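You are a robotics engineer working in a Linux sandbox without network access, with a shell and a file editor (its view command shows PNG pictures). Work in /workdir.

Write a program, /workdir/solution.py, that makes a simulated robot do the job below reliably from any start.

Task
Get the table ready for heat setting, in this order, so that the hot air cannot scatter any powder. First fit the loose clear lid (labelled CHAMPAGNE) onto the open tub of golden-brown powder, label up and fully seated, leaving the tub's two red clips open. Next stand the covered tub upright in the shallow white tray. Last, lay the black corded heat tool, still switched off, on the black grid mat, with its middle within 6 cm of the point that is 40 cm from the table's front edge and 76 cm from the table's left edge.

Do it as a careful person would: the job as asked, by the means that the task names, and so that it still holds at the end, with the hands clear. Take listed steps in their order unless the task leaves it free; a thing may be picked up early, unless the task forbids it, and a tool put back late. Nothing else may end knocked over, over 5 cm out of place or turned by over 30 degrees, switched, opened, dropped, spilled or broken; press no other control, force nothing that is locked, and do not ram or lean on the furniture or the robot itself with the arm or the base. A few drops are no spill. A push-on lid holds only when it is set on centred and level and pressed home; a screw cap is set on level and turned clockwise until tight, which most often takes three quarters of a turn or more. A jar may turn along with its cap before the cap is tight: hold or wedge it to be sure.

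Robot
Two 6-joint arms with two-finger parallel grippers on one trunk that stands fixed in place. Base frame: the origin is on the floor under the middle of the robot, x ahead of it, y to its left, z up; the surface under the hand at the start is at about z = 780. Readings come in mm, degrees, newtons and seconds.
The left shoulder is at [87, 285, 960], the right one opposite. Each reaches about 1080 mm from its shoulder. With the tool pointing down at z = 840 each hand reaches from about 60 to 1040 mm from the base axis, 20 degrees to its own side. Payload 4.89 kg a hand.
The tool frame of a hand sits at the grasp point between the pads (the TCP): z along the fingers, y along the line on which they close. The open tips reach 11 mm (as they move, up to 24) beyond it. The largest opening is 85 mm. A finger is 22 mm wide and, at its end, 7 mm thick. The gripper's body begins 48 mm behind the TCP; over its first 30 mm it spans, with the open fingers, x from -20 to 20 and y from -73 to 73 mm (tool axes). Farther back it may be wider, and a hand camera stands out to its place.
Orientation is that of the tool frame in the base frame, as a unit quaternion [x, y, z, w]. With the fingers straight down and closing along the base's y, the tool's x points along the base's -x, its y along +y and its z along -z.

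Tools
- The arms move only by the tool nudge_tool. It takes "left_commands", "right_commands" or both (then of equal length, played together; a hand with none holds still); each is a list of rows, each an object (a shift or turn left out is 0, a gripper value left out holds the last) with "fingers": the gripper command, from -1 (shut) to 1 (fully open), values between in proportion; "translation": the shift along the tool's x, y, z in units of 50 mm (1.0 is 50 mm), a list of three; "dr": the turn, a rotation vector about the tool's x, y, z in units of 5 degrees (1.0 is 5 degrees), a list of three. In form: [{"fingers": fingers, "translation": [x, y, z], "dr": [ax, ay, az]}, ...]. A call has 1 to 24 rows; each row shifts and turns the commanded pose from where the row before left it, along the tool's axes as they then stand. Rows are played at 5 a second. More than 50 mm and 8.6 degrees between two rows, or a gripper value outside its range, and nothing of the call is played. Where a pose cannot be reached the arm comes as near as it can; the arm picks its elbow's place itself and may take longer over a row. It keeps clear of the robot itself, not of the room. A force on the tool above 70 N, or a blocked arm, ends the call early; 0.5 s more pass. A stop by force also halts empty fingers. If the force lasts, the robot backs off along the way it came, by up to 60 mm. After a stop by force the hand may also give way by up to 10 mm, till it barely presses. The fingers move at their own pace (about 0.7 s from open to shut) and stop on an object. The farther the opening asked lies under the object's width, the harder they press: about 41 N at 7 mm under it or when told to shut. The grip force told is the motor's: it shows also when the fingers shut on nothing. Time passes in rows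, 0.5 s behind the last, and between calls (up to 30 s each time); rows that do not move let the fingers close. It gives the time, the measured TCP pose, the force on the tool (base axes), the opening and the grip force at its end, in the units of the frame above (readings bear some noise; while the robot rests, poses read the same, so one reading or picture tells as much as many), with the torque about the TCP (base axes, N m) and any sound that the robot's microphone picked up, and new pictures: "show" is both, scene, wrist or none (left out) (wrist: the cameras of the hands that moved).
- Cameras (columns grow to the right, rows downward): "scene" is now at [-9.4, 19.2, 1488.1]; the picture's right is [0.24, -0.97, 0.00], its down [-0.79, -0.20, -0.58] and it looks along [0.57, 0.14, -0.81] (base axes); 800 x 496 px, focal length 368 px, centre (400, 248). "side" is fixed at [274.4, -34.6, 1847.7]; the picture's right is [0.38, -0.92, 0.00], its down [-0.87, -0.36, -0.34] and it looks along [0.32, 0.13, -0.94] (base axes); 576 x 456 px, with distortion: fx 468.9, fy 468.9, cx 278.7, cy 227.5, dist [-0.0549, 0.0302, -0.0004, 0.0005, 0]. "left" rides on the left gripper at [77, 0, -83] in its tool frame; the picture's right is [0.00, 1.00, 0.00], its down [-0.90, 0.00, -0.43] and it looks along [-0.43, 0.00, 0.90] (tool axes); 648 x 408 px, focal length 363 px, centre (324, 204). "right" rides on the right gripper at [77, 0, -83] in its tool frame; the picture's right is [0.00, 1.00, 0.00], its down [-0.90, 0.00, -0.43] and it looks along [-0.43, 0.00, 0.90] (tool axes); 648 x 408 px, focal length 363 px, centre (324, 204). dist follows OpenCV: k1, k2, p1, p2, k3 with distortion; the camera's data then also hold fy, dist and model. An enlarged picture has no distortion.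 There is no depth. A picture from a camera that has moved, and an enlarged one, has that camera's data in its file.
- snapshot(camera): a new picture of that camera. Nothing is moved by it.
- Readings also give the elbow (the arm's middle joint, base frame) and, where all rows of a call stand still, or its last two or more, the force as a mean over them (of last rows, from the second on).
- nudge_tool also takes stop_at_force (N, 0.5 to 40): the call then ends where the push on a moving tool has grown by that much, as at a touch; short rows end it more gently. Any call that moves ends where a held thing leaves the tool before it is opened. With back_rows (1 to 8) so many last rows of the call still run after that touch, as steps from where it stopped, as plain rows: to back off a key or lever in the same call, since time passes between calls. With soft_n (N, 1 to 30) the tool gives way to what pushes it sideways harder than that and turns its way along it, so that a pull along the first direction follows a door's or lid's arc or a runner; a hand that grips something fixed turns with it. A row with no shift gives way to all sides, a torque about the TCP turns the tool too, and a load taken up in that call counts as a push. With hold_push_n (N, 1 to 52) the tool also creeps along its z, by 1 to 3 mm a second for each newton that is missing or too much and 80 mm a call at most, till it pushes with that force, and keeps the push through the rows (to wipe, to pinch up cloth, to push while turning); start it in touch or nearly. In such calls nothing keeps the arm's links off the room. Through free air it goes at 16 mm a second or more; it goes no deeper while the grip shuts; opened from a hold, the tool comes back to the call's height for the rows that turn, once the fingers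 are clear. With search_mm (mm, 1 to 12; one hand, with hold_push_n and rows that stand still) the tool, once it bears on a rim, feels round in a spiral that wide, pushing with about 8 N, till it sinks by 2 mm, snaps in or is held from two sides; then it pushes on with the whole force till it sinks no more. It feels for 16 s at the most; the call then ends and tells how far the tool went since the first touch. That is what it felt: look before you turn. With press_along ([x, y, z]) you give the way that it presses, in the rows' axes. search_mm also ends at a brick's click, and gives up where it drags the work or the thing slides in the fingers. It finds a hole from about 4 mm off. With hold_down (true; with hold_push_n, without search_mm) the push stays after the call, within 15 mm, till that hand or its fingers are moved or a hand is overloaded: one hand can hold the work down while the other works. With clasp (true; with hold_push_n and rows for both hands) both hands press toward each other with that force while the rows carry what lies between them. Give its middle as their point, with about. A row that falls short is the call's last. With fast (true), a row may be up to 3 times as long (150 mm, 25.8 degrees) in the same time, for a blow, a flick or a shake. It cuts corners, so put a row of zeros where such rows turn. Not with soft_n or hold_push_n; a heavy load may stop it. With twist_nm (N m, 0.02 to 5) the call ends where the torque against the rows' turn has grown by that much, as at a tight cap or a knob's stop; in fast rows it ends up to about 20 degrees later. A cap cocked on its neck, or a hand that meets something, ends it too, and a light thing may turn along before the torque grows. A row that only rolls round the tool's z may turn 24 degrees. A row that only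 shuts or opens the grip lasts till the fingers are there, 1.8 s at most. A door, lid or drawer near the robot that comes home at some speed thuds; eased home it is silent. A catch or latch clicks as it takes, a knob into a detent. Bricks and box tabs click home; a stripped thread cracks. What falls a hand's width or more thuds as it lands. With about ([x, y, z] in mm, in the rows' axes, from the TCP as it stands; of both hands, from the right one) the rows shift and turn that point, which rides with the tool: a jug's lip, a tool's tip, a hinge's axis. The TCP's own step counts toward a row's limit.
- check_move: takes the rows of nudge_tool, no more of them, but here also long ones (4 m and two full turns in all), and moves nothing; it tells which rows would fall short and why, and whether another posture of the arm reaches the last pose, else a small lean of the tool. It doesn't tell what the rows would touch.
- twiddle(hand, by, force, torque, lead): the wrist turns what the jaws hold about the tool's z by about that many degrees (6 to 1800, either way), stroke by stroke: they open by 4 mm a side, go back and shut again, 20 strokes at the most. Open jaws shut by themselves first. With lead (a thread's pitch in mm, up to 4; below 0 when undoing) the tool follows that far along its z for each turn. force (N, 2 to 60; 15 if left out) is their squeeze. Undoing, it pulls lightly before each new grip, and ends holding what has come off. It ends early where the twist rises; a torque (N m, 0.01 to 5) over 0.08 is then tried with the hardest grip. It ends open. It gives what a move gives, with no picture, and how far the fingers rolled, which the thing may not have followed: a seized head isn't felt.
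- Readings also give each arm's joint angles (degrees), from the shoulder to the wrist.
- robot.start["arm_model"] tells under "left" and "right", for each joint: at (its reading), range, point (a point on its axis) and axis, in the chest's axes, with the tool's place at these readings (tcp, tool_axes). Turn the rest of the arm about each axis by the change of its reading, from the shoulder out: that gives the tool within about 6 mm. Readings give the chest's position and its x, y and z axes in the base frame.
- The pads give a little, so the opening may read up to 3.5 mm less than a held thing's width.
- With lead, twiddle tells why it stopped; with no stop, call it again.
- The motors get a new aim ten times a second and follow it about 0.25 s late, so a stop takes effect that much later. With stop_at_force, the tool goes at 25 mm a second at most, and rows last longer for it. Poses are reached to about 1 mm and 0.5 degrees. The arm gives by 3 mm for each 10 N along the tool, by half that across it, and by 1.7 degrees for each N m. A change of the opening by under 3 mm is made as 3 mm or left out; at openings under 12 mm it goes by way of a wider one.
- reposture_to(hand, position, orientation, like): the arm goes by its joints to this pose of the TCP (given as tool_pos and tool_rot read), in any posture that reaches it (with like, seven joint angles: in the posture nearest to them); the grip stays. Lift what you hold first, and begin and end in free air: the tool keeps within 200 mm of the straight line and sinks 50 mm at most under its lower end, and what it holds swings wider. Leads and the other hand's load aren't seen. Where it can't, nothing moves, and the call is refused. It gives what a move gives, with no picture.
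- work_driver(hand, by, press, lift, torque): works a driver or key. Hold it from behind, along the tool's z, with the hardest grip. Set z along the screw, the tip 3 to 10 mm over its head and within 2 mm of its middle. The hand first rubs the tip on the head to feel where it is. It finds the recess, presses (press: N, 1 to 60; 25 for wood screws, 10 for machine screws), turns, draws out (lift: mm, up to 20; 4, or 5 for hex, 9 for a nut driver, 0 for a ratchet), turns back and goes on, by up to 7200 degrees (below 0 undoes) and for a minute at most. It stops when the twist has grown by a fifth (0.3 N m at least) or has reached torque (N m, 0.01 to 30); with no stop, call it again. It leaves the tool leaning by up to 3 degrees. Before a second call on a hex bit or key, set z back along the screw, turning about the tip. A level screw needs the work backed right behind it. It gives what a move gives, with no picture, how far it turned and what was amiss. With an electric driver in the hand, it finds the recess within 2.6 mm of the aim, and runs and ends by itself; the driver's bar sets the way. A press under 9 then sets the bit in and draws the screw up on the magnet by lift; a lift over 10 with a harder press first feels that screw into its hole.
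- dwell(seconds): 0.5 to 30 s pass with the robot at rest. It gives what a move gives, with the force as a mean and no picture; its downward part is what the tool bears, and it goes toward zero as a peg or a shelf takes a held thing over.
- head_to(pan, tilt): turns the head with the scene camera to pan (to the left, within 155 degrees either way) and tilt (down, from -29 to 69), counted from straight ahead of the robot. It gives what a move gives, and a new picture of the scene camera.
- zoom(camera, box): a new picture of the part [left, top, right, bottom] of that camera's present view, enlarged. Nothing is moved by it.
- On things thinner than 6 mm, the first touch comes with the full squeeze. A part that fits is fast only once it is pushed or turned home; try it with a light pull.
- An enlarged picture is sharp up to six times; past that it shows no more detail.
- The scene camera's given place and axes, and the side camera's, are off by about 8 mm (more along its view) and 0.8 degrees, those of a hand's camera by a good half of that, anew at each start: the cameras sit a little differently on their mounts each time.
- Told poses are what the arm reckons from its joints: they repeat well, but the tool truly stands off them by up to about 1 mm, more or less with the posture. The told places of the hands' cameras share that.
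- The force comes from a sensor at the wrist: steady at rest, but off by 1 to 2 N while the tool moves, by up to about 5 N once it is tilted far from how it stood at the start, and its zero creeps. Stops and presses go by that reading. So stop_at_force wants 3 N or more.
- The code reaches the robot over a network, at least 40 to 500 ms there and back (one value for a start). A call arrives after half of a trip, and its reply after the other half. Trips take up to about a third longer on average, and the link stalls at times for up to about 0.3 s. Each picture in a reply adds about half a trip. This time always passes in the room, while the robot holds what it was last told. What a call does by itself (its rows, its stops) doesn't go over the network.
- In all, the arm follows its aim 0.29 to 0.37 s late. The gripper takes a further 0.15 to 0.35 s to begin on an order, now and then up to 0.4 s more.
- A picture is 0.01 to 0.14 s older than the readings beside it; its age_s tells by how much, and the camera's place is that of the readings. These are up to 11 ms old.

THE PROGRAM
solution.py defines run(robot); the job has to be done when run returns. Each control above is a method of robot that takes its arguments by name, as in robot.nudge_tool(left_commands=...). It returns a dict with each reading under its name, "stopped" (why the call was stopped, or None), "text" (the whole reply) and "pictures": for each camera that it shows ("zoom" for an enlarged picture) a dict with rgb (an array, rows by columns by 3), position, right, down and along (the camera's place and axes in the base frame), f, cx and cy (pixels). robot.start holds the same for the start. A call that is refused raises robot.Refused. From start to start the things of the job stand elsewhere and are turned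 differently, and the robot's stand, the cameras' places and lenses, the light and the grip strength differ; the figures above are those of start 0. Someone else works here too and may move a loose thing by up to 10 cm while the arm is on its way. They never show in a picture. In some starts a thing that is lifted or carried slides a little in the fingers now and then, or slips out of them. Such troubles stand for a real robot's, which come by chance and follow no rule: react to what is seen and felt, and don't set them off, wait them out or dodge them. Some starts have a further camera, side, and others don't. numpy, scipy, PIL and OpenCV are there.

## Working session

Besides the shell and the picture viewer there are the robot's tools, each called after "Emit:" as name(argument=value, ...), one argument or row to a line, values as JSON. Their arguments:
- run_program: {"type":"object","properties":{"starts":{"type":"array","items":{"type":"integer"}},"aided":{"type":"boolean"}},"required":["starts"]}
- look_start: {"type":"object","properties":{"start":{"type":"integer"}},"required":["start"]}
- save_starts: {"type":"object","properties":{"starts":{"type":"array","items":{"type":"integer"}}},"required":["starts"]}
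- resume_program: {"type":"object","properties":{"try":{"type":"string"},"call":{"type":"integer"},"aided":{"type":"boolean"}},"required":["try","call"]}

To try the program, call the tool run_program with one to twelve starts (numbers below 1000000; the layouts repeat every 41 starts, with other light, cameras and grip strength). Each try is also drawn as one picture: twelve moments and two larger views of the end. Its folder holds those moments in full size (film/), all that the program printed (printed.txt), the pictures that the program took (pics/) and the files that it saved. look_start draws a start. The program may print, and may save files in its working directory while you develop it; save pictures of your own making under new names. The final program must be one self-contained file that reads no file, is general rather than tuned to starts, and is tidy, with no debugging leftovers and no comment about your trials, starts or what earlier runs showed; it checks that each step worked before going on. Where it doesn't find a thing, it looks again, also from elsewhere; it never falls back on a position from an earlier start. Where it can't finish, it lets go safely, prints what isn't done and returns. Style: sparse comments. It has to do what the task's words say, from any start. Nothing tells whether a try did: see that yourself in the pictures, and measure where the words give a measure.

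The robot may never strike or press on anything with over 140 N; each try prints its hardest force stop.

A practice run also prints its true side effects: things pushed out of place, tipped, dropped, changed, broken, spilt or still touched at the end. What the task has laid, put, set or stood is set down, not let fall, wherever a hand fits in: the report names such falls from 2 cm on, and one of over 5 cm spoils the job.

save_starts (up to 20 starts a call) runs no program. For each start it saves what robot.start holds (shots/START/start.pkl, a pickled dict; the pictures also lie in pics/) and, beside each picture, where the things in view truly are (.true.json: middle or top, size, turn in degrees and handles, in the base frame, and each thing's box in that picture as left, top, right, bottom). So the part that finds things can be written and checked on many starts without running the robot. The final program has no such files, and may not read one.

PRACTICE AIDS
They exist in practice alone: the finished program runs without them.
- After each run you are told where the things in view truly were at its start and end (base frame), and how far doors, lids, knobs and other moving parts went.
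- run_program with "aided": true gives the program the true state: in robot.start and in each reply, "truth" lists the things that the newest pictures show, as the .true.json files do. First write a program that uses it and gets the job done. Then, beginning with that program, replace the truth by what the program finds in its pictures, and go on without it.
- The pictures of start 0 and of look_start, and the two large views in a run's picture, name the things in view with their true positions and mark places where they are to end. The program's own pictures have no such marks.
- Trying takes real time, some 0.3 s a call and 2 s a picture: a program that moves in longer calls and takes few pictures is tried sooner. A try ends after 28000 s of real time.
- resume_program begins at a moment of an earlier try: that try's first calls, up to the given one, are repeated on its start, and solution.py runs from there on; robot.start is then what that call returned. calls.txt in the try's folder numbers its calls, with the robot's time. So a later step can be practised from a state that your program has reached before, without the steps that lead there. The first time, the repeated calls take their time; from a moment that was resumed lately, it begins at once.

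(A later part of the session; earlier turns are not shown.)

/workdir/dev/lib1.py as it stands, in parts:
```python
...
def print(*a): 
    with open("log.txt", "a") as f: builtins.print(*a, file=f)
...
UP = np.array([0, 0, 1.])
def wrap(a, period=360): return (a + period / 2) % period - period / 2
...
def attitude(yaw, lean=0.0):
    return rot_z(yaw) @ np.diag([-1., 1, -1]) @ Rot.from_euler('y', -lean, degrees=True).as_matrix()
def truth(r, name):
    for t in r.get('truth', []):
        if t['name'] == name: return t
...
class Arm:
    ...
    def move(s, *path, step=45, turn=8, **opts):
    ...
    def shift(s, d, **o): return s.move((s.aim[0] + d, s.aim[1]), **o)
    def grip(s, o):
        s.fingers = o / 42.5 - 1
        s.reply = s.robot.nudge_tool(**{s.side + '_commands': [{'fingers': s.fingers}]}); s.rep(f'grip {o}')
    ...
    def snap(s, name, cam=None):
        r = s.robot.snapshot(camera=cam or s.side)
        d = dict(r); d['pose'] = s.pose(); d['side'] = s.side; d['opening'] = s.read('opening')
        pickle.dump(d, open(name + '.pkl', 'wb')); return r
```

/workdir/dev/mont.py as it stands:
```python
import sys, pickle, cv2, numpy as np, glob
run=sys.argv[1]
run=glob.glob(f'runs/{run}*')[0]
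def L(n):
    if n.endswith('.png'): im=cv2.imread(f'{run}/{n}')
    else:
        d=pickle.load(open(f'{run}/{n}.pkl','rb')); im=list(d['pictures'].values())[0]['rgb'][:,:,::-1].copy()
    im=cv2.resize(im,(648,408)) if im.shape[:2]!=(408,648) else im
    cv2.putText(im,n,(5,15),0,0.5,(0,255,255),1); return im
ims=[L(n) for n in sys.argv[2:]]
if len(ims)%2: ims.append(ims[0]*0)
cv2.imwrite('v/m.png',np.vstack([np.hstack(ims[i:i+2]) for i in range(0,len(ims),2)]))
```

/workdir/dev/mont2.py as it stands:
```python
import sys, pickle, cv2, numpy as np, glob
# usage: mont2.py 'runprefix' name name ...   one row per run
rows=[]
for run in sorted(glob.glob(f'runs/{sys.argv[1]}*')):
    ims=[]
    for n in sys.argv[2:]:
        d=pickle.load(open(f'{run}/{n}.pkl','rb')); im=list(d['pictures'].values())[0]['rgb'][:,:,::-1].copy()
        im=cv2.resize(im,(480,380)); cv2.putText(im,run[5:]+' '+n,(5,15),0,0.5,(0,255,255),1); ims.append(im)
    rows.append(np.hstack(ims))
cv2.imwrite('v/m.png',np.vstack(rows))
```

Emit:
run_program(
  starts=[3,7,24],
  aided=true,
)

```text
start 3: the program ran to its end; ended at 77 s after 36 calls; force stops 0; side effects: none; picture: runs/009_start3/film.png
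truly, at the start (base frame, mm): champagne powder tub middle [955.0, 132.0, 807.0], turned -68.0 degrees; powder catch tray middle [488.0, 235.0, 791.0], turned 135.0 degrees; heat tool middle [579.0, -472.0, 805.0], turned 94.0 degrees; glass mat top [740.0, 245.0, 786.0], turned -90.0 degrees; powder spoon middle [650.0, -185.0, 787.0], turned 82.0 degrees; big dandelion stamp middle [729.0, 419.0, 788.0], turned -90.0 degrees; thank you stamp middle [700.0, 469.0, 788.0], turned -90.0 degrees; heat tool switch middle [579.0, -469.0, 835.0], slid to 0.0 (shut 0.0, open 8.0); second dandelion stamp middle [730.0, 438.0, 788.0], turned -90.0 degrees; fine brush middle [635.0, -360.0, 785.0], turned -88.0 degrees; champagne tub lid middle [520.0, 0.0, 786.0], turned -65.0 degrees; clear stamp sheet middle [758.0, 467.0, 786.0], turned -66.0 degrees; flower mug sticker middle [842.0, 368.0, 788.0], turned -90.0 degrees; blank black card middle [665.0, 585.0, 780.0], its own corners [[630.0, 624.0, 780.0], [634.0, 542.0, 780.0], [700.0, 546.0, 780.0], [696.0, 628.0, 780.0]], 100% lying open; floral paper panel middle [869.0, 383.0, 787.0], its own corners [[797.0, 424.0, 786.0], [809.0, 325.0, 786.0], [942.0, 341.0, 787.0], [930.0, 440.0, 787.0]], 100% lying open; green dandelion panel middle [871.0, 381.0, 787.0], its own corners [[811.0, 415.0, 787.0], [817.0, 338.0, 787.0], [931.0, 347.0, 787.0], [925.0, 424.0, 787.0]], 100% lying open
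truly, at the end (base frame, mm): champagne powder tub middle [955.0, 132.0, 807.0], turned -68.0 degrees; powder catch tray middle [488.0, 235.0, 791.0], turned 135.0 degrees; heat tool middle [741.0, 243.0, 811.0], turned -69.0 degrees; glass mat top [740.0, 245.0, 786.0], turned -90.0 degrees; long acrylic block middle [835.0, -290.0, 789.0], turned -87.0 degrees; birthday stamp middle [835.0, -290.0, 781.0], turned 93.0 degrees; clear ink lid middle [846.0, -193.0, 793.0], turned -86.0 degrees; heat tool cord middle [898.0, -225.0, 799.0]; clear ink pad middle [846.0, -193.0, 787.0], turned -86.0 degrees; square acrylic block middle [915.0, -290.0, 786.0], turned -96.0 degrees; fine brush middle [636.0, -360.0, 785.0], turned -89.0 degrees; powder spoon middle [650.0, -185.0, 787.0], turned 82.0 degrees; black ink lid middle [945.0, -185.0, 793.0], turned -93.0 degrees; black ink pad middle [945.0, -185.0, 787.0], turned -93.0 degrees; sponge middle [1015.0, -355.0, 796.0]; blank cream card middle [665.0, 700.0, 780.0], its own corners [[635.0, 747.0, 780.0], [629.0, 657.0, 780.0], [695.0, 653.0, 780.0], [701.0, 742.0, 780.0]], 100% lying open
truly, parts that move: heat tool switch slides from 0 (shut) to 8 (open) mm: 0 at the start, 0 to 0 on the way, 0 at the end; right clip turns from 0 (shut) to 95 (open) degrees: 96 at the start, 96 to 96 on the way, 96 at the end; left clip turns from 0 (shut) to 95 (open) degrees: 62 at the start, 62 to 62 on the way, 62 at the end; stamp cleaner spray trigger turns from 0 (shut) to 20 (open) degrees: -0 at the start, -0 to -0 on the way, -0 at the end
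champagne powder tub 0 0; powder catch tray 0 0; heat tool 733 -163; long acrylic block 0 0; birthday stamp 0 0; clear ink lid 8 0; clear ink pad 8 0; square acrylic block 0 0; fine brush 1 -1; powder spoon 0 0; black ink lid 0 0; black ink pad 0 0;

start 7: the program ran to its end; ended at 74 s after 35 calls; force stops 0; side effects: none; picture: runs/009_start7/film.png
truly, at the start (base frame, mm): champagne powder tub middle [937.0, 183.0, 807.0], turned 72.0 degrees; powder catch tray middle [377.0, 203.0, 791.0], turned -63.0 degrees; heat tool middle [779.0, -522.0, 805.0], turned -127.0 degrees; glass mat top [690.0, 195.0, 786.0], turned -90.0 degrees; powder spoon middle [600.0, -235.0, 787.0], turned 82.0 degrees; clear ink lid middle [795.0, -235.0, 793.0], turned -86.0 degrees; fine brush middle [585.0, -410.0, 785.0], turned -88.0 degrees; clear ink pad middle [795.0, -235.0, 787.0], turned -86.0 degrees; long acrylic block middle [785.0, -340.0, 789.0], turned -87.0 degrees; big dandelion stamp middle [679.0, 369.0, 788.0], turned -90.0 degrees; birthday stamp middle [785.0, -340.0, 781.0], turned 93.0 degrees; thank you stamp middle [650.0, 419.0, 788.0], turned -90.0 degrees; second dandelion stamp middle [680.0, 388.0, 788.0], turned -90.0 degrees; love stamp middle [668.0, 427.0, 788.0], turned -90.0 degrees; clear stamp sheet middle [708.0, 417.0, 786.0], turned -66.0 degrees; champagne tub lid middle [470.0, -50.0, 786.0], turned -65.0 degrees
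truly, at the end (base frame, mm): champagne powder tub middle [937.0, 183.0, 807.0], turned 72.0 degrees; powder catch tray middle [377.0, 203.0, 791.0], turned -63.0 degrees; heat tool middle [690.0, 194.0, 811.0], turned -80.0 degrees; glass mat top [690.0, 195.0, 786.0], turned -90.0 degrees; long acrylic block middle [785.0, -340.0, 789.0], turned -87.0 degrees; birthday stamp middle [785.0, -340.0, 781.0], turned 93.0 degrees; clear ink lid middle [792.0, -223.0, 793.0], turned -95.0 degrees; clear ink pad middle [792.0, -223.0, 787.0], turned -95.0 degrees; heat tool cord middle [866.0, -272.0, 799.0]; square acrylic block middle [865.0, -340.0, 786.0], turned -96.0 degrees; fine brush middle [585.0, -410.0, 785.0], turned -88.0 degrees; powder spoon middle [600.0, -235.0, 787.0], turned 82.0 degrees; black ink lid middle [895.0, -233.0, 793.0], turned -93.0 degrees; black ink pad middle [895.0, -233.0, 787.0], turned -93.0 degrees; blank cream card middle [615.0, 650.0, 780.0], its own corners [[585.0, 697.0, 780.0], [579.0, 607.0, 780.0], [645.0, 603.0, 780.0], [651.0, 692.0, 780.0]], 100% lying open; stamp cleaner spray trigger middle [1049.0, -425.0, 960.0], turned to -0.0 degrees (shut 0.0, open 20.0)
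truly, parts that move: heat tool switch slides from 0 (shut) to 8 (open) mm: 0 at the start, 0 to 0 on the way, 0 at the end; stamp cleaner spray trigger turns from 0 (shut) to 20 (open) degrees: -0 at the start, -0 to -0 on the way, -0 at the end; left clip turns from 0 (shut) to 95 (open) degrees: 62 at the start, 62 to 62 on the way, 62 at the end; right clip turns from 0 (shut) to 95 (open) degrees: 96 at the start, 96 to 96 on the way, 96 at the end
champagne powder tub 0 0; powder catch tray 0 0; heat tool 722 47; long acrylic block 0 0; birthday stamp 0 0; clear ink lid 12 -9; clear ink pad 12 -9; square acrylic block 0 0; fine brush 0 0; powder spoon 0 0; black ink lid 2 0; black ink pad 2 0;

start 24: the program ran to its end; ended at 71 s after 35 calls; force stops 0; side effects: heat tool was dropped, not set down; heat tool was let fall 29 cm into its place; picture: runs/009_start24/film.png
truly, at the start (base frame, mm): champagne powder tub middle [699.0, 293.0, 807.0], turned -25.0 degrees; powder catch tray middle [371.0, 358.0, 791.0], turned 117.0 degrees; heat tool middle [742.0, -564.0, 805.0], turned -10.0 degrees; glass mat top [690.0, 195.0, 786.0], turned -90.0 degrees; left clip middle [653.0, 314.0, 822.0], turned to 62.0 degrees (shut 0.0, open 95.0); right clip middle [747.0, 271.0, 816.0], turned to 96.0 degrees (shut 0.0, open 95.0); powder spoon middle [600.0, -235.0, 787.0], turned 82.0 degrees; big dandelion stamp middle [679.0, 369.0, 788.0], turned -90.0 degrees; second dandelion stamp middle [680.0, 388.0, 788.0], turned -90.0 degrees; thank you stamp middle [650.0, 419.0, 788.0], turned -90.0 degrees; champagne tub lid middle [470.0, -50.0, 786.0], turned -65.0 degrees; love stamp middle [668.0, 427.0, 788.0], turned -90.0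 degrees; clear stamp sheet middle [708.0, 417.0, 786.0], turned -66.0 degrees; hello stamp middle [689.0, 441.0, 788.0], turned -90.0 degrees; flower mug sticker middle [792.0, 318.0, 788.0], turned -90.0 degrees; wish stamp middle [726.0, 451.0, 788.0], turned -90.0 degrees
truly, at the end (base frame, mm): champagne powder tub middle [699.0, 293.0, 807.0], turned -25.0 degrees; powder catch tray middle [371.0, 358.0, 791.0], turned 117.0 degrees; heat tool middle [770.0, -336.0, 801.0], turned -88.0 degrees; glass mat top [690.0, 195.0, 786.0], turned -90.0 degrees; heat tool switch middle [800.0, -338.0, 804.0], slid to 0.1 (shut 0.0, open 8.0); long acrylic block middle [812.0, -344.0, 789.0], turned -88.0 degrees; birthday stamp middle [812.0, -344.0, 781.0], turned 92.0 degrees; clear ink lid middle [817.0, -221.0, 793.0], turned -72.0 degrees; square acrylic block middle [865.0, -340.0, 786.0], turned -96.0 degrees; clear ink pad middle [817.0, -221.0, 787.0], turned -72.0 degrees; fine brush middle [585.0, -410.0, 785.0], turned -88.0 degrees; powder spoon middle [600.0, -235.0, 787.0], turned 82.0 degrees; black ink lid middle [922.0, -231.0, 793.0], turned -75.0 degrees; heat tool cord middle [870.0, -508.0, 794.0]; black ink pad middle [922.0, -231.0, 787.0], turned -75.0 degrees; blank cream card middle [615.0, 650.0, 780.0], its own corners [[585.0, 697.0, 780.0], [579.0, 607.0, 780.0], [645.0, 603.0, 780.0], [651.0, 692.0, 780.0]], 100% lying open
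truly, parts that move: left clip turns from 0 (shut) to 95 (open) degrees: 62 at the start, 62 to 62 on the way, 62 at the end; right clip turns from 0 (shut) to 95 (open) degrees: 96 at the start, 96 to 96 on the way, 96 at the end; heat tool switch slides from 0 (shut) to 8 (open) mm: 0 at the start, 0 to 0.1 on the way, 0.1 at the end
champagne powder tub 0 0; powder catch tray 0 0; heat tool 230 -78; long acrylic block 27 -1; birthday stamp 27 -1; clear ink lid 26 14; square acrylic block 0 0; clear ink pad 26 14; fine brush 0 0; powder spoon 0 0; black ink lid 27 18; black ink pad 27 18;
```

```bash
cd /workdir; python3 dev/mont2.py 009 a c c2 i1
```

```text
(no output)
```

View /workdir/v/m.png

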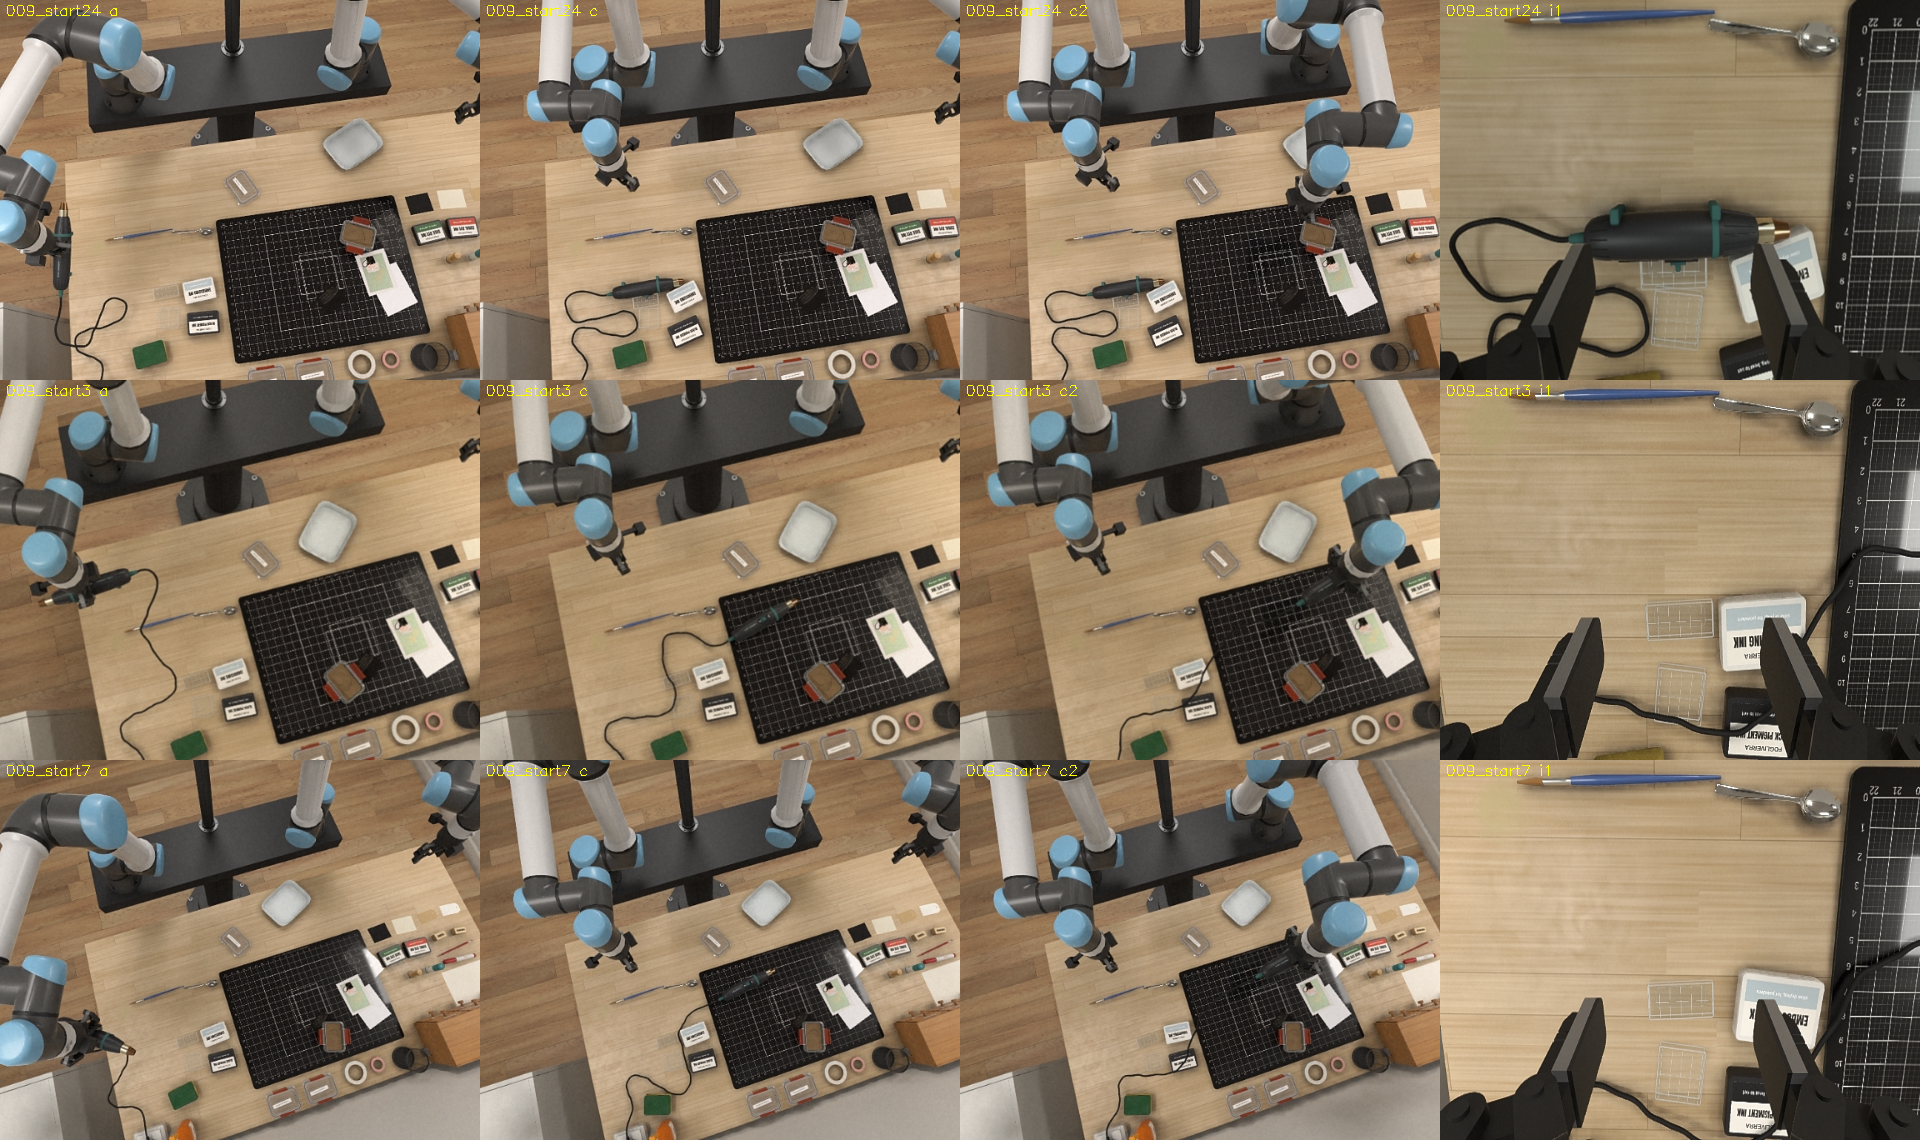

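```bash
cd /workdir; cut -c1-260 runs/009_start24/log.txt | head -14; ls runs/009_start24/film; python3 dev/mont2.py 009_start24 a b c
```

```text
move [ 450.  650. 1050.] left [449.3, 650.3, 1050.2] F [-0.4, -1.0, 0.4] M [0.15, -0.07, 0.0] o 85.1 0.1 t 2.5 []
move [ 730. -340. 1000.] right [730.6, -339.8, 999.8] F [-0.2, 0.3, 0.2] M [-0.04, -0.04, 0.01] o 85.1 0.2 t 4.8 []
tail -10.0 turn -65.0 yaw -10.0
move [ 742. -564.  950.] right [742.0, -564.0, 950.2] F [0.1, 0.6, -0.1] M [-0.04, 0.03, 0.01] o 85.1 0.1 t 7.8 []
grip 70 right [742.0, -563.8, 950.2] F [0.0, 0.2, -0.1] M [0.01, 0.01, 0.01] o 69.9 0.1 t 9.4 []
move [ 742. -564.  814.] right [741.7, -563.3, 814.1] F [0.1, 0.0, -0.1] M [0.03, 0.02, 0.02] o 70.3 0.0 t 11.4 []
grip 0 right [741.8, -563.6, 814.0] F [-0.6, 0.6, 0.1] M [-0.01, 0.09, 0.02] o 42.6 20.5 t 13.8 []
move [ 742. -564.  864.] right [742.5, -564.1, 863.2] F [0.2, 0.1, -0.2] M [0.0, 0.03, -0.01] o 28.9 1.5 t 15.4 ['stopped in row 4 (right hand): the held thing left the tool; the commanded pose is now the']
move [ 700. -564. 1150.] right [699.8, -563.6, 1150.3] F [-0.1, -0.2, -3.8] M [0.02, 0.0, -0.01] o 10.6 20.8 t 18.6 []
move [ 690.    0. 1150.] right [694.9, -269.5, 1149.5] F [0.6, -0.2, -0.2] M [0.03, 0.07, 0.02] o 0.0 11.5 t 22.3 ['heard: thud', 'stopped in row 13 (right hand): the held thing left the tool; the commanded pose is now th']
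move [680.  10. 835.] right [679.4, 10.8, 834.0] F [-0.5, -0.2, 0.3] M [0.05, -0.06, -0.01] o 0.0 11.6 t 27.9 []
move [680.  10. 810.] right [679.6, 11.1, 810.6] F [-0.5, -0.4, 3.0] M [0.03, 0.05, 0.0] o 0.0 11.9 t 30.5 []
grip 70 right [679.3, 11.0, 808.6] F [-0.1, -0.3, -0.1] M [0.04, 0.0, 0.0] o 70.7 0.0 t 32.3 []
move [680.  10. 930.] right [679.3, 10.9, 929.0] F [-0.1, -0.1, -0.8] M [0.03, 0.0, -0.01] o 70.7 0.1 t 33.7 []
00_0s.png
01_5s.png
02_11s.png
03_19s.png
04_28s.png
05_34s.png
06_48s.png
07_53s.png
08_58s.png
09_65s.png
10_70s.png
11_71s.png
```

View /workdir/runs/009_start24/film.png

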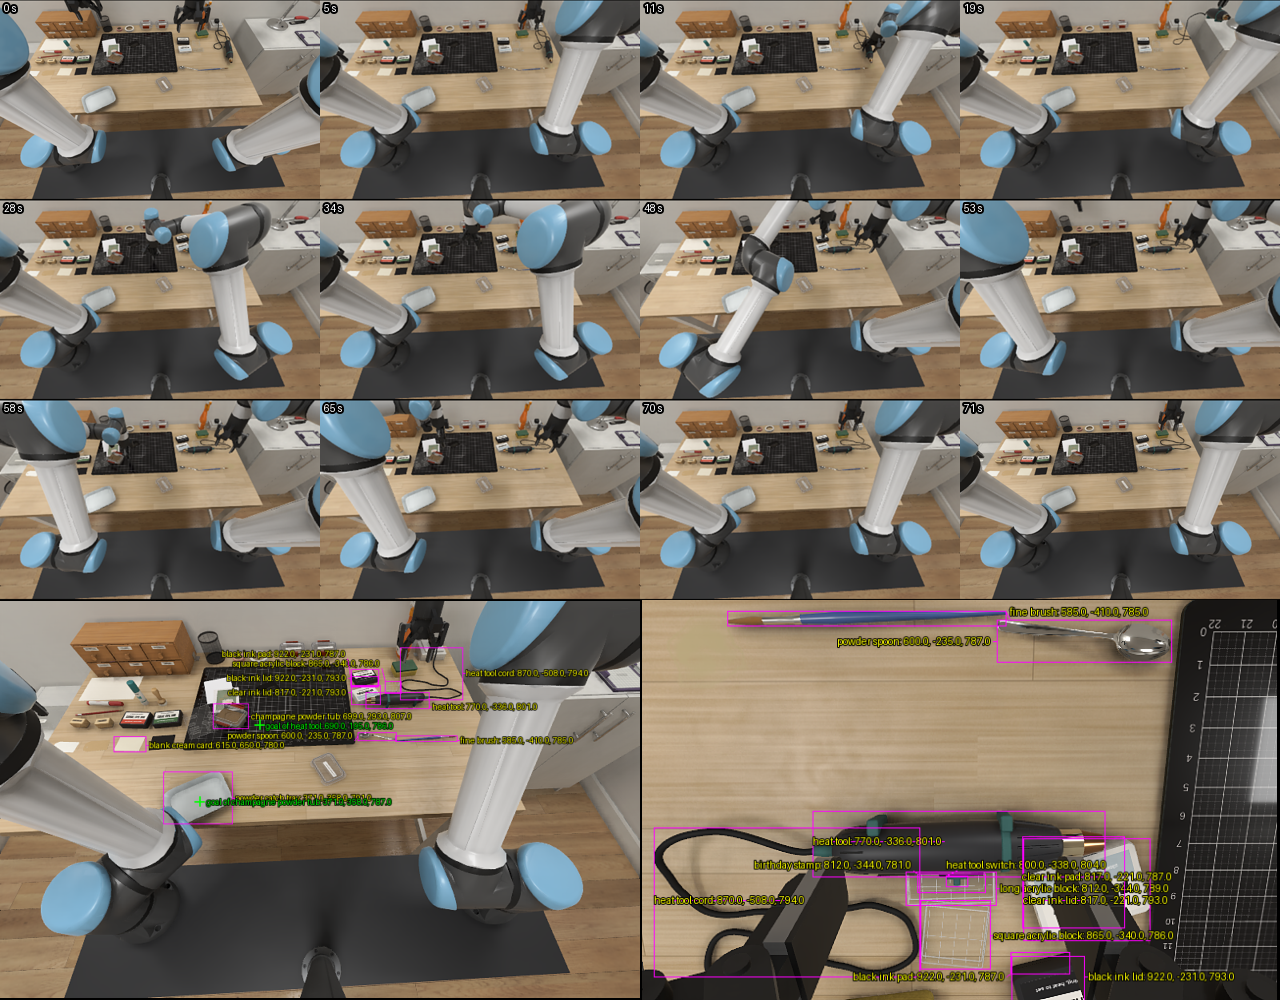

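```bash
cd /workdir; cat > dev/ex5.py <<'E'
AX = np.array([-0.43, 0, 0.903]); CAM = np.array([77, 0, -83.])
def run(robot):
    L, R = Arm(robot, 'left'), Arm(robot, 'right')
    goal = np.array(truth(robot.start, 'glass mat')['top']); off = goal - [740, 245, 786]
    def look(A, P, yaw, lean, d, name):
        Rm = attitude(yaw, lean)
        A.move((np.array(P) - Rm @ AX * d - Rm @ CAM, Rm)); return A.snap(name)
    R.move(([450, -600, 1100], attitude(0)))
    L.move(([430, 800, 1120], attitude(90, -10))); L.snap('corner')
    robot.head_to(pan=0, tilt=48); r = L.snap('scene', 'scene')
    lid = off + [520, 0, 786]
    L.move(([500, 300, 1100], attitude(0, -15))); L.snap('front')
    tray = truth(robot.start, 'powder catch tray'); tub = truth(robot.start, 'champagne powder tub'); tool = truth(robot.start, 'heat tool')
    look(L, tray['centre'], wrap(tray['yaw'], 180), 0, 330, 'tray')
    look(L, lid, 115, 0, 330, 'lidA')
    look(L, lid, 25, -25, 220, 'lidD')
    look(L, lid, -65, 0, 210, 'lidB')
    look(L, lid, 25, 20, 220, 'lidE')
    L.move((lid + [0, 0, 45], attitude(25))); L.snap('lidC')
    L.shift(UP * 100)
    c = np.array(tub['centre']); y = wrap(tub['yaw'] + 90, 180)
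    look(L, c, 0, 0, 330, 'tubA')
    look(L, c, wrap(y + 90, 180), 0, 220, 'tubB')
    look(L, c, y, 20, 240, 'tubD')
    L.move((c + [0, 0, 65], attitude(y))); L.snap('tubC')
    L.shift(UP * 60)
    L.move((lid + [0, 0, 120], attitude(25)), (lid + [0, 0, 40], attitude(25)))
    r = L.snap('lidF'); t = truth(r, 'champagne tub lid')
    if t and np.linalg.norm(np.subtract(t['centre'], lid)) > 3: builtins.print('lid moved', t); return
    L.shift(-UP * 40, step=3, stop_at_force=4)
    L.shift(UP * 7); L.grip(68); L.shift(UP * 30, step=10); L.snap('held')
    L.shift(UP * 60)
    for z in (140, 100, 70, 50):
        L.move((c + [0, 0, z], attitude(y))); L.snap(f'over{z}')
    look(R, tool['centre'], 0, 0, 330, 'toolA')
    R.move((np.array(tool['centre']) + [0, 0, 110], attitude(wrap(tool['yaw'], 180)))); R.snap('toolB')
E
cat dev/lib1.py dev/ex5.py > solution.py
```

```text
(no output)
```

Emit:
run_program(
  starts=[2,5,27,34],
  aided=true,
)

```text
start 2: the program ran to its end; ended at 60 s after 49 calls; force stops 0; side effects: powder tub/cap is still touched; picture: runs/010_start2/film.png
truly, at the start (base frame, mm): champagne powder tub middle [729.0, 179.0, 807.0], turned 64.0 degrees; powder catch tray middle [541.0, 496.0, 791.0], turned -3.0 degrees; heat tool middle [910.0, -479.0, 805.0], turned 17.0 degrees; glass mat top [790.0, 245.0, 786.0], turned -90.0 degrees; champagne tub lid middle [570.0, 0.0, 786.0], turned -65.0 degrees; powder spoon middle [700.0, -185.0, 787.0], turned 82.0 degrees; right clip middle [752.0, 226.0, 816.0], turned to 96.0 degrees (shut 0.0, open 95.0); left clip middle [707.0, 133.0, 822.0], turned to 62.0 degrees (shut 0.0, open 95.0); thank you stamp middle [750.0, 469.0, 788.0], turned -90.0 degrees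; fine brush middle [685.0, -360.0, 785.0], turned -88.0 degrees; big dandelion stamp middle [779.0, 419.0, 788.0], turned -90.0 degrees; second dandelion stamp middle [780.0, 438.0, 788.0], turned -90.0 degrees; clear stamp sheet middle [808.0, 467.0, 786.0], turned -66.0 degrees; blank black card middle [715.0, 585.0, 780.0], its own corners [[680.0, 624.0, 780.0], [684.0, 542.0, 780.0], [750.0, 546.0, 780.0], [746.0, 628.0, 780.0]], 100% lying open
truly, at the end (base frame, mm): champagne powder tub middle [729.0, 179.0, 807.0], turned 64.0 degrees; powder catch tray middle [541.0, 496.0, 791.0], turned -3.0 degrees; heat tool middle [910.0, -479.0, 805.0], turned 17.0 degrees; glass mat top [790.0, 245.0, 786.0], turned -90.0 degrees; champagne tub lid middle [728.0, 180.0, 846.0], turned -116.0 degrees; left clip middle [707.0, 133.0, 822.0], turned to 62.0 degrees (shut 0.0, open 95.0); right clip middle [752.0, 226.0, 816.0], turned to 96.0 degrees (shut 0.0, open 95.0); heat tool switch middle [913.0, -478.0, 835.0], slid to 0.0 (shut 0.0, open 8.0); heat tool cord middle [1033.0, -505.0, 796.0]; long acrylic block middle [885.0, -290.0, 789.0], turned -87.0 degrees; sponge middle [1065.0, -355.0, 796.0]; birthday stamp middle [885.0, -290.0, 781.0], turned 93.0 degrees; square acrylic block middle [965.0, -290.0, 786.0], turned -96.0 degrees; flower mug sticker middle [892.0, 368.0, 788.0], turned -90.0 degrees; stamp cleaner spray trigger middle [1149.0, -375.0, 960.0], turned to -0.0 degrees (shut 0.0, open 20.0); black birthday card middle [981.0, 220.0, 786.0], its own corners [[931.0, 238.0, 786.0], [974.0, 168.0, 786.0], [1030.0, 202.0, 786.0], [987.0, 272.0, 786.0]], 100% lying open
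truly, parts that move: right clip turns from 0 (shut) to 95 (open) degrees: 96 at the start, 96 to 96 on the way, 96 at the end; left clip turns from 0 (shut) to 95 (open) degrees: 62 at the start, 62 to 62 on the way, 62 at the end; heat tool switch slides from 0 (shut) to 8 (open) mm: 0 at the start, 0 to 0 on the way, 0 at the end; stamp cleaner spray trigger turns from 0 (shut) to 20 (open) degrees: -0 at the start, -0 to -0 on the way, -0 at the end

start 5: the program ran to its end; ended at 69 s after 49 calls; force stops 0; side effects: powder tub/cap is still touched; picture: runs/010_start5/film.png
truly, at the start (base frame, mm): champagne powder tub middle [784.0, 35.0, 807.0], turned -156.0 degrees; powder catch tray middle [474.0, 381.0, 791.0], turned -36.0 degrees; heat tool middle [843.0, -354.0, 805.0], turned -8.0 degrees; glass mat top [790.0, 295.0, 786.0], turned -90.0 degrees; big dandelion stamp middle [779.0, 469.0, 788.0], turned -90.0 degrees; powder spoon middle [700.0, -135.0, 787.0], turned 82.0 degrees; champagne tub lid middle [570.0, 50.0, 786.0], turned -65.0 degrees; thank you stamp middle [750.0, 519.0, 788.0], turned -90.0 degrees; second dandelion stamp middle [780.0, 488.0, 788.0], turned -90.0 degrees; love stamp middle [768.0, 527.0, 788.0], turned -90.0 degrees; right clip middle [736.0, 14.0, 816.0], turned to 96.0 degrees (shut 0.0, open 95.0); clear stamp sheet middle [808.0, 517.0, 786.0], turned -66.0 degrees; hello stamp middle [789.0, 541.0, 788.0], turned -90.0 degrees; flower mug sticker middle [892.0, 418.0, 788.0], turned -90.0 degrees; wish stamp middle [826.0, 551.0, 788.0], turned -90.0 degrees; fine brush middle [685.0, -310.0, 785.0], turned -88.0 degrees
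truly, at the end (base frame, mm): champagne powder tub middle [784.0, 35.0, 807.0], turned -156.0 degrees; powder catch tray middle [474.0, 381.0, 791.0], turned -36.0 degrees; heat tool middle [843.0, -354.0, 805.0], turned -8.0 degrees; glass mat top [790.0, 295.0, 786.0], turned -90.0 degrees; champagne tub lid middle [784.0, 36.0, 842.0], turned -156.0 degrees; left clip middle [831.0, 55.0, 822.0], turned to 62.0 degrees (shut 0.0, open 95.0); right clip middle [736.0, 14.0, 816.0], turned to 96.0 degrees (shut 0.0, open 95.0); heat tool switch middle [846.0, -355.0, 835.0], slid to 0.0 (shut 0.0, open 8.0); long acrylic block middle [885.0, -240.0, 789.0], turned -87.0 degrees; birthday stamp middle [885.0, -240.0, 781.0], turned 93.0 degrees; powder spoon middle [700.0, -135.0, 787.0], turned 82.0 degrees; fine brush middle [685.0, -310.0, 785.0], turned -88.0 degrees; heat tool cord middle [995.0, -430.0, 793.0]; square acrylic block middle [965.0, -240.0, 786.0], turned -96.0 degrees; clear ink lid middle [895.0, -135.0, 793.0], turned -86.0 degrees; clear ink pad middle [895.0, -135.0, 787.0], turned -86.0 degrees
truly, parts that move: right clip turns from 0 (shut) to 95 (open) degrees: 96 at the start, 96 to 96 on the way, 96 at the end; left clip turns from 0 (shut) to 95 (open) degrees: 62 at the start, 62 to 62 on the way, 62 at the end; heat tool switch slides from 0 (shut) to 8 (open) mm: 0 at the start, 0 to 0 on the way, 0 at the end

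start 27: the program ran to its end; ended at 66 s after 49 calls; force stops 0; side effects: powder tub/cap is still touched; picture: runs/010_start27/film.png
truly, at the start (base frame, mm): champagne powder tub middle [821.0, 286.0, 807.0], turned 143.0 degrees; powder catch tray middle [491.0, 440.0, 791.0], turned -13.0 degrees; heat tool middle [607.0, -301.0, 805.0], turned 87.0 degrees; glass mat top [790.0, 195.0, 786.0], turned -90.0 degrees; champagne tub lid middle [570.0, -50.0, 786.0], turned -65.0 degrees; heat tool switch middle [607.0, -298.0, 835.0], slid to 0.0 (shut 0.0, open 8.0); powder spoon middle [700.0, -235.0, 787.0], turned 82.0 degrees; right clip middle [779.0, 317.0, 816.0], turned to 96.0 degrees (shut 0.0, open 95.0); thank you stamp middle [750.0, 419.0, 788.0], turned -90.0 degrees; love stamp middle [768.0, 427.0, 788.0], turned -90.0 degrees; big dandelion stamp middle [779.0, 369.0, 788.0], turned -90.0 degrees; second dandelion stamp middle [780.0, 388.0, 788.0], turned -90.0 degrees; blank black card middle [715.0, 535.0, 780.0], its own corners [[680.0, 574.0, 780.0], [684.0, 492.0, 780.0], [750.0, 496.0, 780.0], [746.0, 578.0, 780.0]], 100% lying open; clear stamp sheet middle [808.0, 417.0, 786.0], turned -66.0 degrees; wish stamp middle [826.0, 451.0, 788.0], turned -90.0 degrees; left clip middle [862.0, 255.0, 823.0], turned to 62.0 degrees (shut 0.0, open 95.0)
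truly, at the end (base frame, mm): champagne powder tub middle [821.0, 286.0, 807.0], turned 143.0 degrees; powder catch tray middle [491.0, 440.0, 791.0], turned -13.0 degrees; heat tool middle [607.0, -301.0, 805.0], turned 87.0 degrees; glass mat top [790.0, 195.0, 786.0], turned -90.0 degrees; champagne tub lid middle [821.0, 285.0, 846.0], turned -37.0 degrees; left clip middle [862.0, 255.0, 823.0], turned to 62.0 degrees (shut 0.0, open 95.0); right clip middle [779.0, 317.0, 816.0], turned to 96.0 degrees (shut 0.0, open 95.0); heat tool switch middle [607.0, -298.0, 835.0], slid to 0.0 (shut 0.0, open 8.0); flower mug sticker middle [892.0, 318.0, 788.0], turned -90.0 degrees; dandelion seed stamp middle [768.0, 356.0, 788.0], turned -90.0 degrees; small word stamp middle [815.0, 375.0, 788.0], turned -90.0 degrees; big dandelion stamp middle [779.0, 369.0, 788.0], turned -90.0 degrees; puffball stamp middle [833.0, 382.0, 788.0], turned -90.0 degrees; tiny bud stamp middle [851.0, 385.0, 788.0], turned -90.0 degrees; second dandelion stamp middle [780.0, 388.0, 788.0], turned -90.0 degrees; floral paper panel middle [919.0, 333.0, 787.0], its own corners [[847.0, 375.0, 786.0], [859.0, 275.0, 786.0], [992.0, 291.0, 787.0], [980.0, 390.0, 787.0]], 100% lying open
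truly, parts that move: heat tool switch slides from 0 (shut) to 8 (open) mm: 0 at the start, 0 to 0 on the way, 0 at the end; right clip turns from 0 (shut) to 95 (open) degrees: 96 at the start, 96 to 96 on the way, 96 at the end; left clip turns from 0 (shut) to 95 (open) degrees: 62 at the start, 62 to 62 on the way, 62 at the end

start 34: the program ran to its end; ended at 67 s after 49 calls; force stops 0; side effects: powder tub/cap is still touched; picture: runs/010_start34/film.png
truly, at the start (base frame, mm): champagne powder tub middle [675.0, 333.0, 807.0], turned -136.0 degrees; powder catch tray middle [407.0, 435.0, 791.0], turned 33.0 degrees; heat tool middle [529.0, -428.0, 805.0], turned -96.0 degrees; glass mat top [690.0, 245.0, 786.0], turned -90.0 degrees; thank you stamp middle [650.0, 469.0, 788.0], turned -90.0 degrees; left clip middle [712.0, 368.0, 822.0], turned to 62.0 degrees (shut 0.0, open 95.0); love stamp middle [668.0, 477.0, 788.0], turned -90.0 degrees; second dandelion stamp middle [680.0, 438.0, 788.0], turned -90.0 degrees; big dandelion stamp middle [679.0, 419.0, 788.0], turned -90.0 degrees; champagne tub lid middle [470.0, 0.0, 786.0], turned -65.0 degrees; right clip middle [637.0, 297.0, 816.0], turned to 96.0 degrees (shut 0.0, open 95.0); clear stamp sheet middle [708.0, 467.0, 786.0], turned -66.0 degrees; powder spoon middle [600.0, -185.0, 787.0], turned 82.0 degrees; blank black card middle [615.0, 585.0, 780.0], its own corners [[580.0, 624.0, 780.0], [584.0, 542.0, 780.0], [650.0, 546.0, 780.0], [646.0, 628.0, 780.0]], 100% lying open; wish stamp middle [726.0, 501.0, 788.0], turned -90.0 degrees; sage ink lid middle [720.0, 585.0, 793.0], turned -85.0 degrees
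truly, at the end (base frame, mm): champagne powder tub middle [675.0, 333.0, 807.0], turned -136.0 degrees; powder catch tray middle [407.0, 435.0, 791.0], turned 33.0 degrees; heat tool middle [529.0, -428.0, 805.0], turned -96.0 degrees; glass mat top [690.0, 245.0, 786.0], turned -90.0 degrees; champagne tub lid middle [675.0, 334.0, 844.0], turned -136.0 degrees; left clip middle [712.0, 368.0, 822.0], turned to 62.0 degrees (shut 0.0, open 95.0); right clip middle [637.0, 297.0, 816.0], turned to 96.0 degrees (shut 0.0, open 95.0); heat tool switch middle [528.0, -431.0, 835.0], slid to 0.0 (shut 0.0, open 8.0); dandelion seed stamp middle [668.0, 406.0, 788.0], turned -90.0 degrees; big dandelion stamp middle [679.0, 419.0, 788.0], turned -90.0 degrees; small word stamp middle [715.0, 425.0, 788.0], turned -90.0 degrees; second dandelion stamp middle [680.0, 438.0, 788.0], turned -90.0 degrees; puffball stamp middle [733.0, 432.0, 788.0], turned -90.0 degrees; flower mug sticker middle [792.0, 368.0, 788.0], turned -90.0 degrees; tiny bud stamp middle [751.0, 435.0, 788.0], turned -90.0 degrees; clear stamp sheet middle [708.0, 467.0, 786.0], turned -66.0 degrees
truly, parts that move: left clip turns from 0 (shut) to 95 (open) degrees: 62 at the start, 62 to 62 on the way, 62 at the end; right clip turns from 0 (shut) to 95 (open) degrees: 96 at the start, 96 to 96 on the way, 96 at the end; heat tool switch slides from 0 (shut) to 8 (open) mm: 0 at the start, 0 to 0 on the way, 0 at the end
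```

```bash
cd /workdir; grep -h -A3 "stopped" runs/010_*/log.txt | cut -c1-170 | grep -v '^--'; python3 dev/mont2.py 010 corner scene front tray; cp v/m.png v/m1.png; python3 dev/mont.py 010_start5 tubA tubC over140 over100 over70 over50
```

```text
move [570.   0. 786.] left [571.3, 0.3, 790.4] F [0.0, 1.6, 1.5] M [-0.19, 0.01, 0.01] o 85.2 0.2 t 45.5 ['stopped in row 14 (left hand): the force on the tool changed by
move [5.713e+02 3.000e-01 7.974e+02] left [571.2, 0.2, 797.2] F [0.1, 1.0, -0.4] M [-0.14, 0.03, -0.02] o 85.2 0.0 t 46.4 []
grip 68 left [571.2, 0.2, 797.5] F [0.3, 0.8, 0.0] M [-0.09, 0.02, -0.03] o 78.5 28.0 t 47.8 []
move [5.713e+02 3.000e-01 8.274e+02] left [571.2, 0.1, 827.0] F [0.2, 0.9, 0.1] M [-0.13, 0.04, -0.02] o 78.5 27.8 t 49.1 []
move [570. -50. 786.] left [570.5, -49.9, 790.9] F [-0.9, 0.1, 1.3] M [-0.02, -0.15, 0.01] o 85.1 0.4 t 48.5 ['stopped in row 14 (left hand): the force on the tool change
move [570.5 -49.9 797.9] left [570.5, -50.2, 797.8] F [-0.3, 0.3, -0.5] M [-0.05, -0.08, -0.01] o 85.1 0.1 t 49.5 []
grip 68 left [570.5, -50.2, 798.2] F [-0.3, 0.5, -0.6] M [-0.08, -0.06, -0.01] o 78.3 37.7 t 51.1 []
move [570.5 -49.9 827.9] left [570.3, -49.8, 827.4] F [-0.7, 0.0, -0.7] M [-0.01, -0.12, -0.02] o 78.3 37.6 t 52.5 []
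move [470.   0. 786.] left [470.6, -0.3, 791.4] F [0.6, -0.6, 0.3] M [0.06, 0.07, -0.01] o 85.2 0.5 t 49.2 ['stopped in row 14 (left hand): the force on the tool changed 
move [ 4.706e+02 -3.000e-01  7.984e+02] left [470.7, -0.2, 798.1] F [0.2, 0.1, -0.8] M [-0.02, 0.03, 0.0] o 85.2 0.1 t 50.3 []
grip 68 left [470.6, -0.1, 798.5] F [-0.2, -0.2, 0.0] M [0.03, -0.02, 0.0] o 78.5 36.2 t 51.7 []
move [ 4.706e+02 -3.000e-01  8.284e+02] left [470.4, -0.0, 828.3] F [0.0, -0.4, -0.4] M [0.06, 0.01, -0.02] o 78.5 36.2 t 53.2 []
move [570.  50. 786.] left [570.5, 50.7, 790.8] F [0.0, 0.0, 1.0] M [-0.01, -0.04, -0.01] o 85.1 0.0 t 51.0 ['stopped in row 14 (left hand): the force on the tool changed
move [570.5  50.7 797.8] left [570.6, 50.4, 798.2] F [0.0, 0.5, -0.4] M [-0.08, -0.01, -0.01] o 85.1 0.1 t 52.1 []
grip 68 left [570.6, 50.4, 798.4] F [-0.2, 0.7, -0.3] M [-0.09, 0.01, -0.01] o 78.4 35.0 t 53.5 []
move [570.5  50.7 827.8] left [570.5, 50.6, 827.7] F [0.3, 0.6, -0.7] M [-0.08, 0.04, -0.02] o 78.4 34.8 t 55.0 []
```

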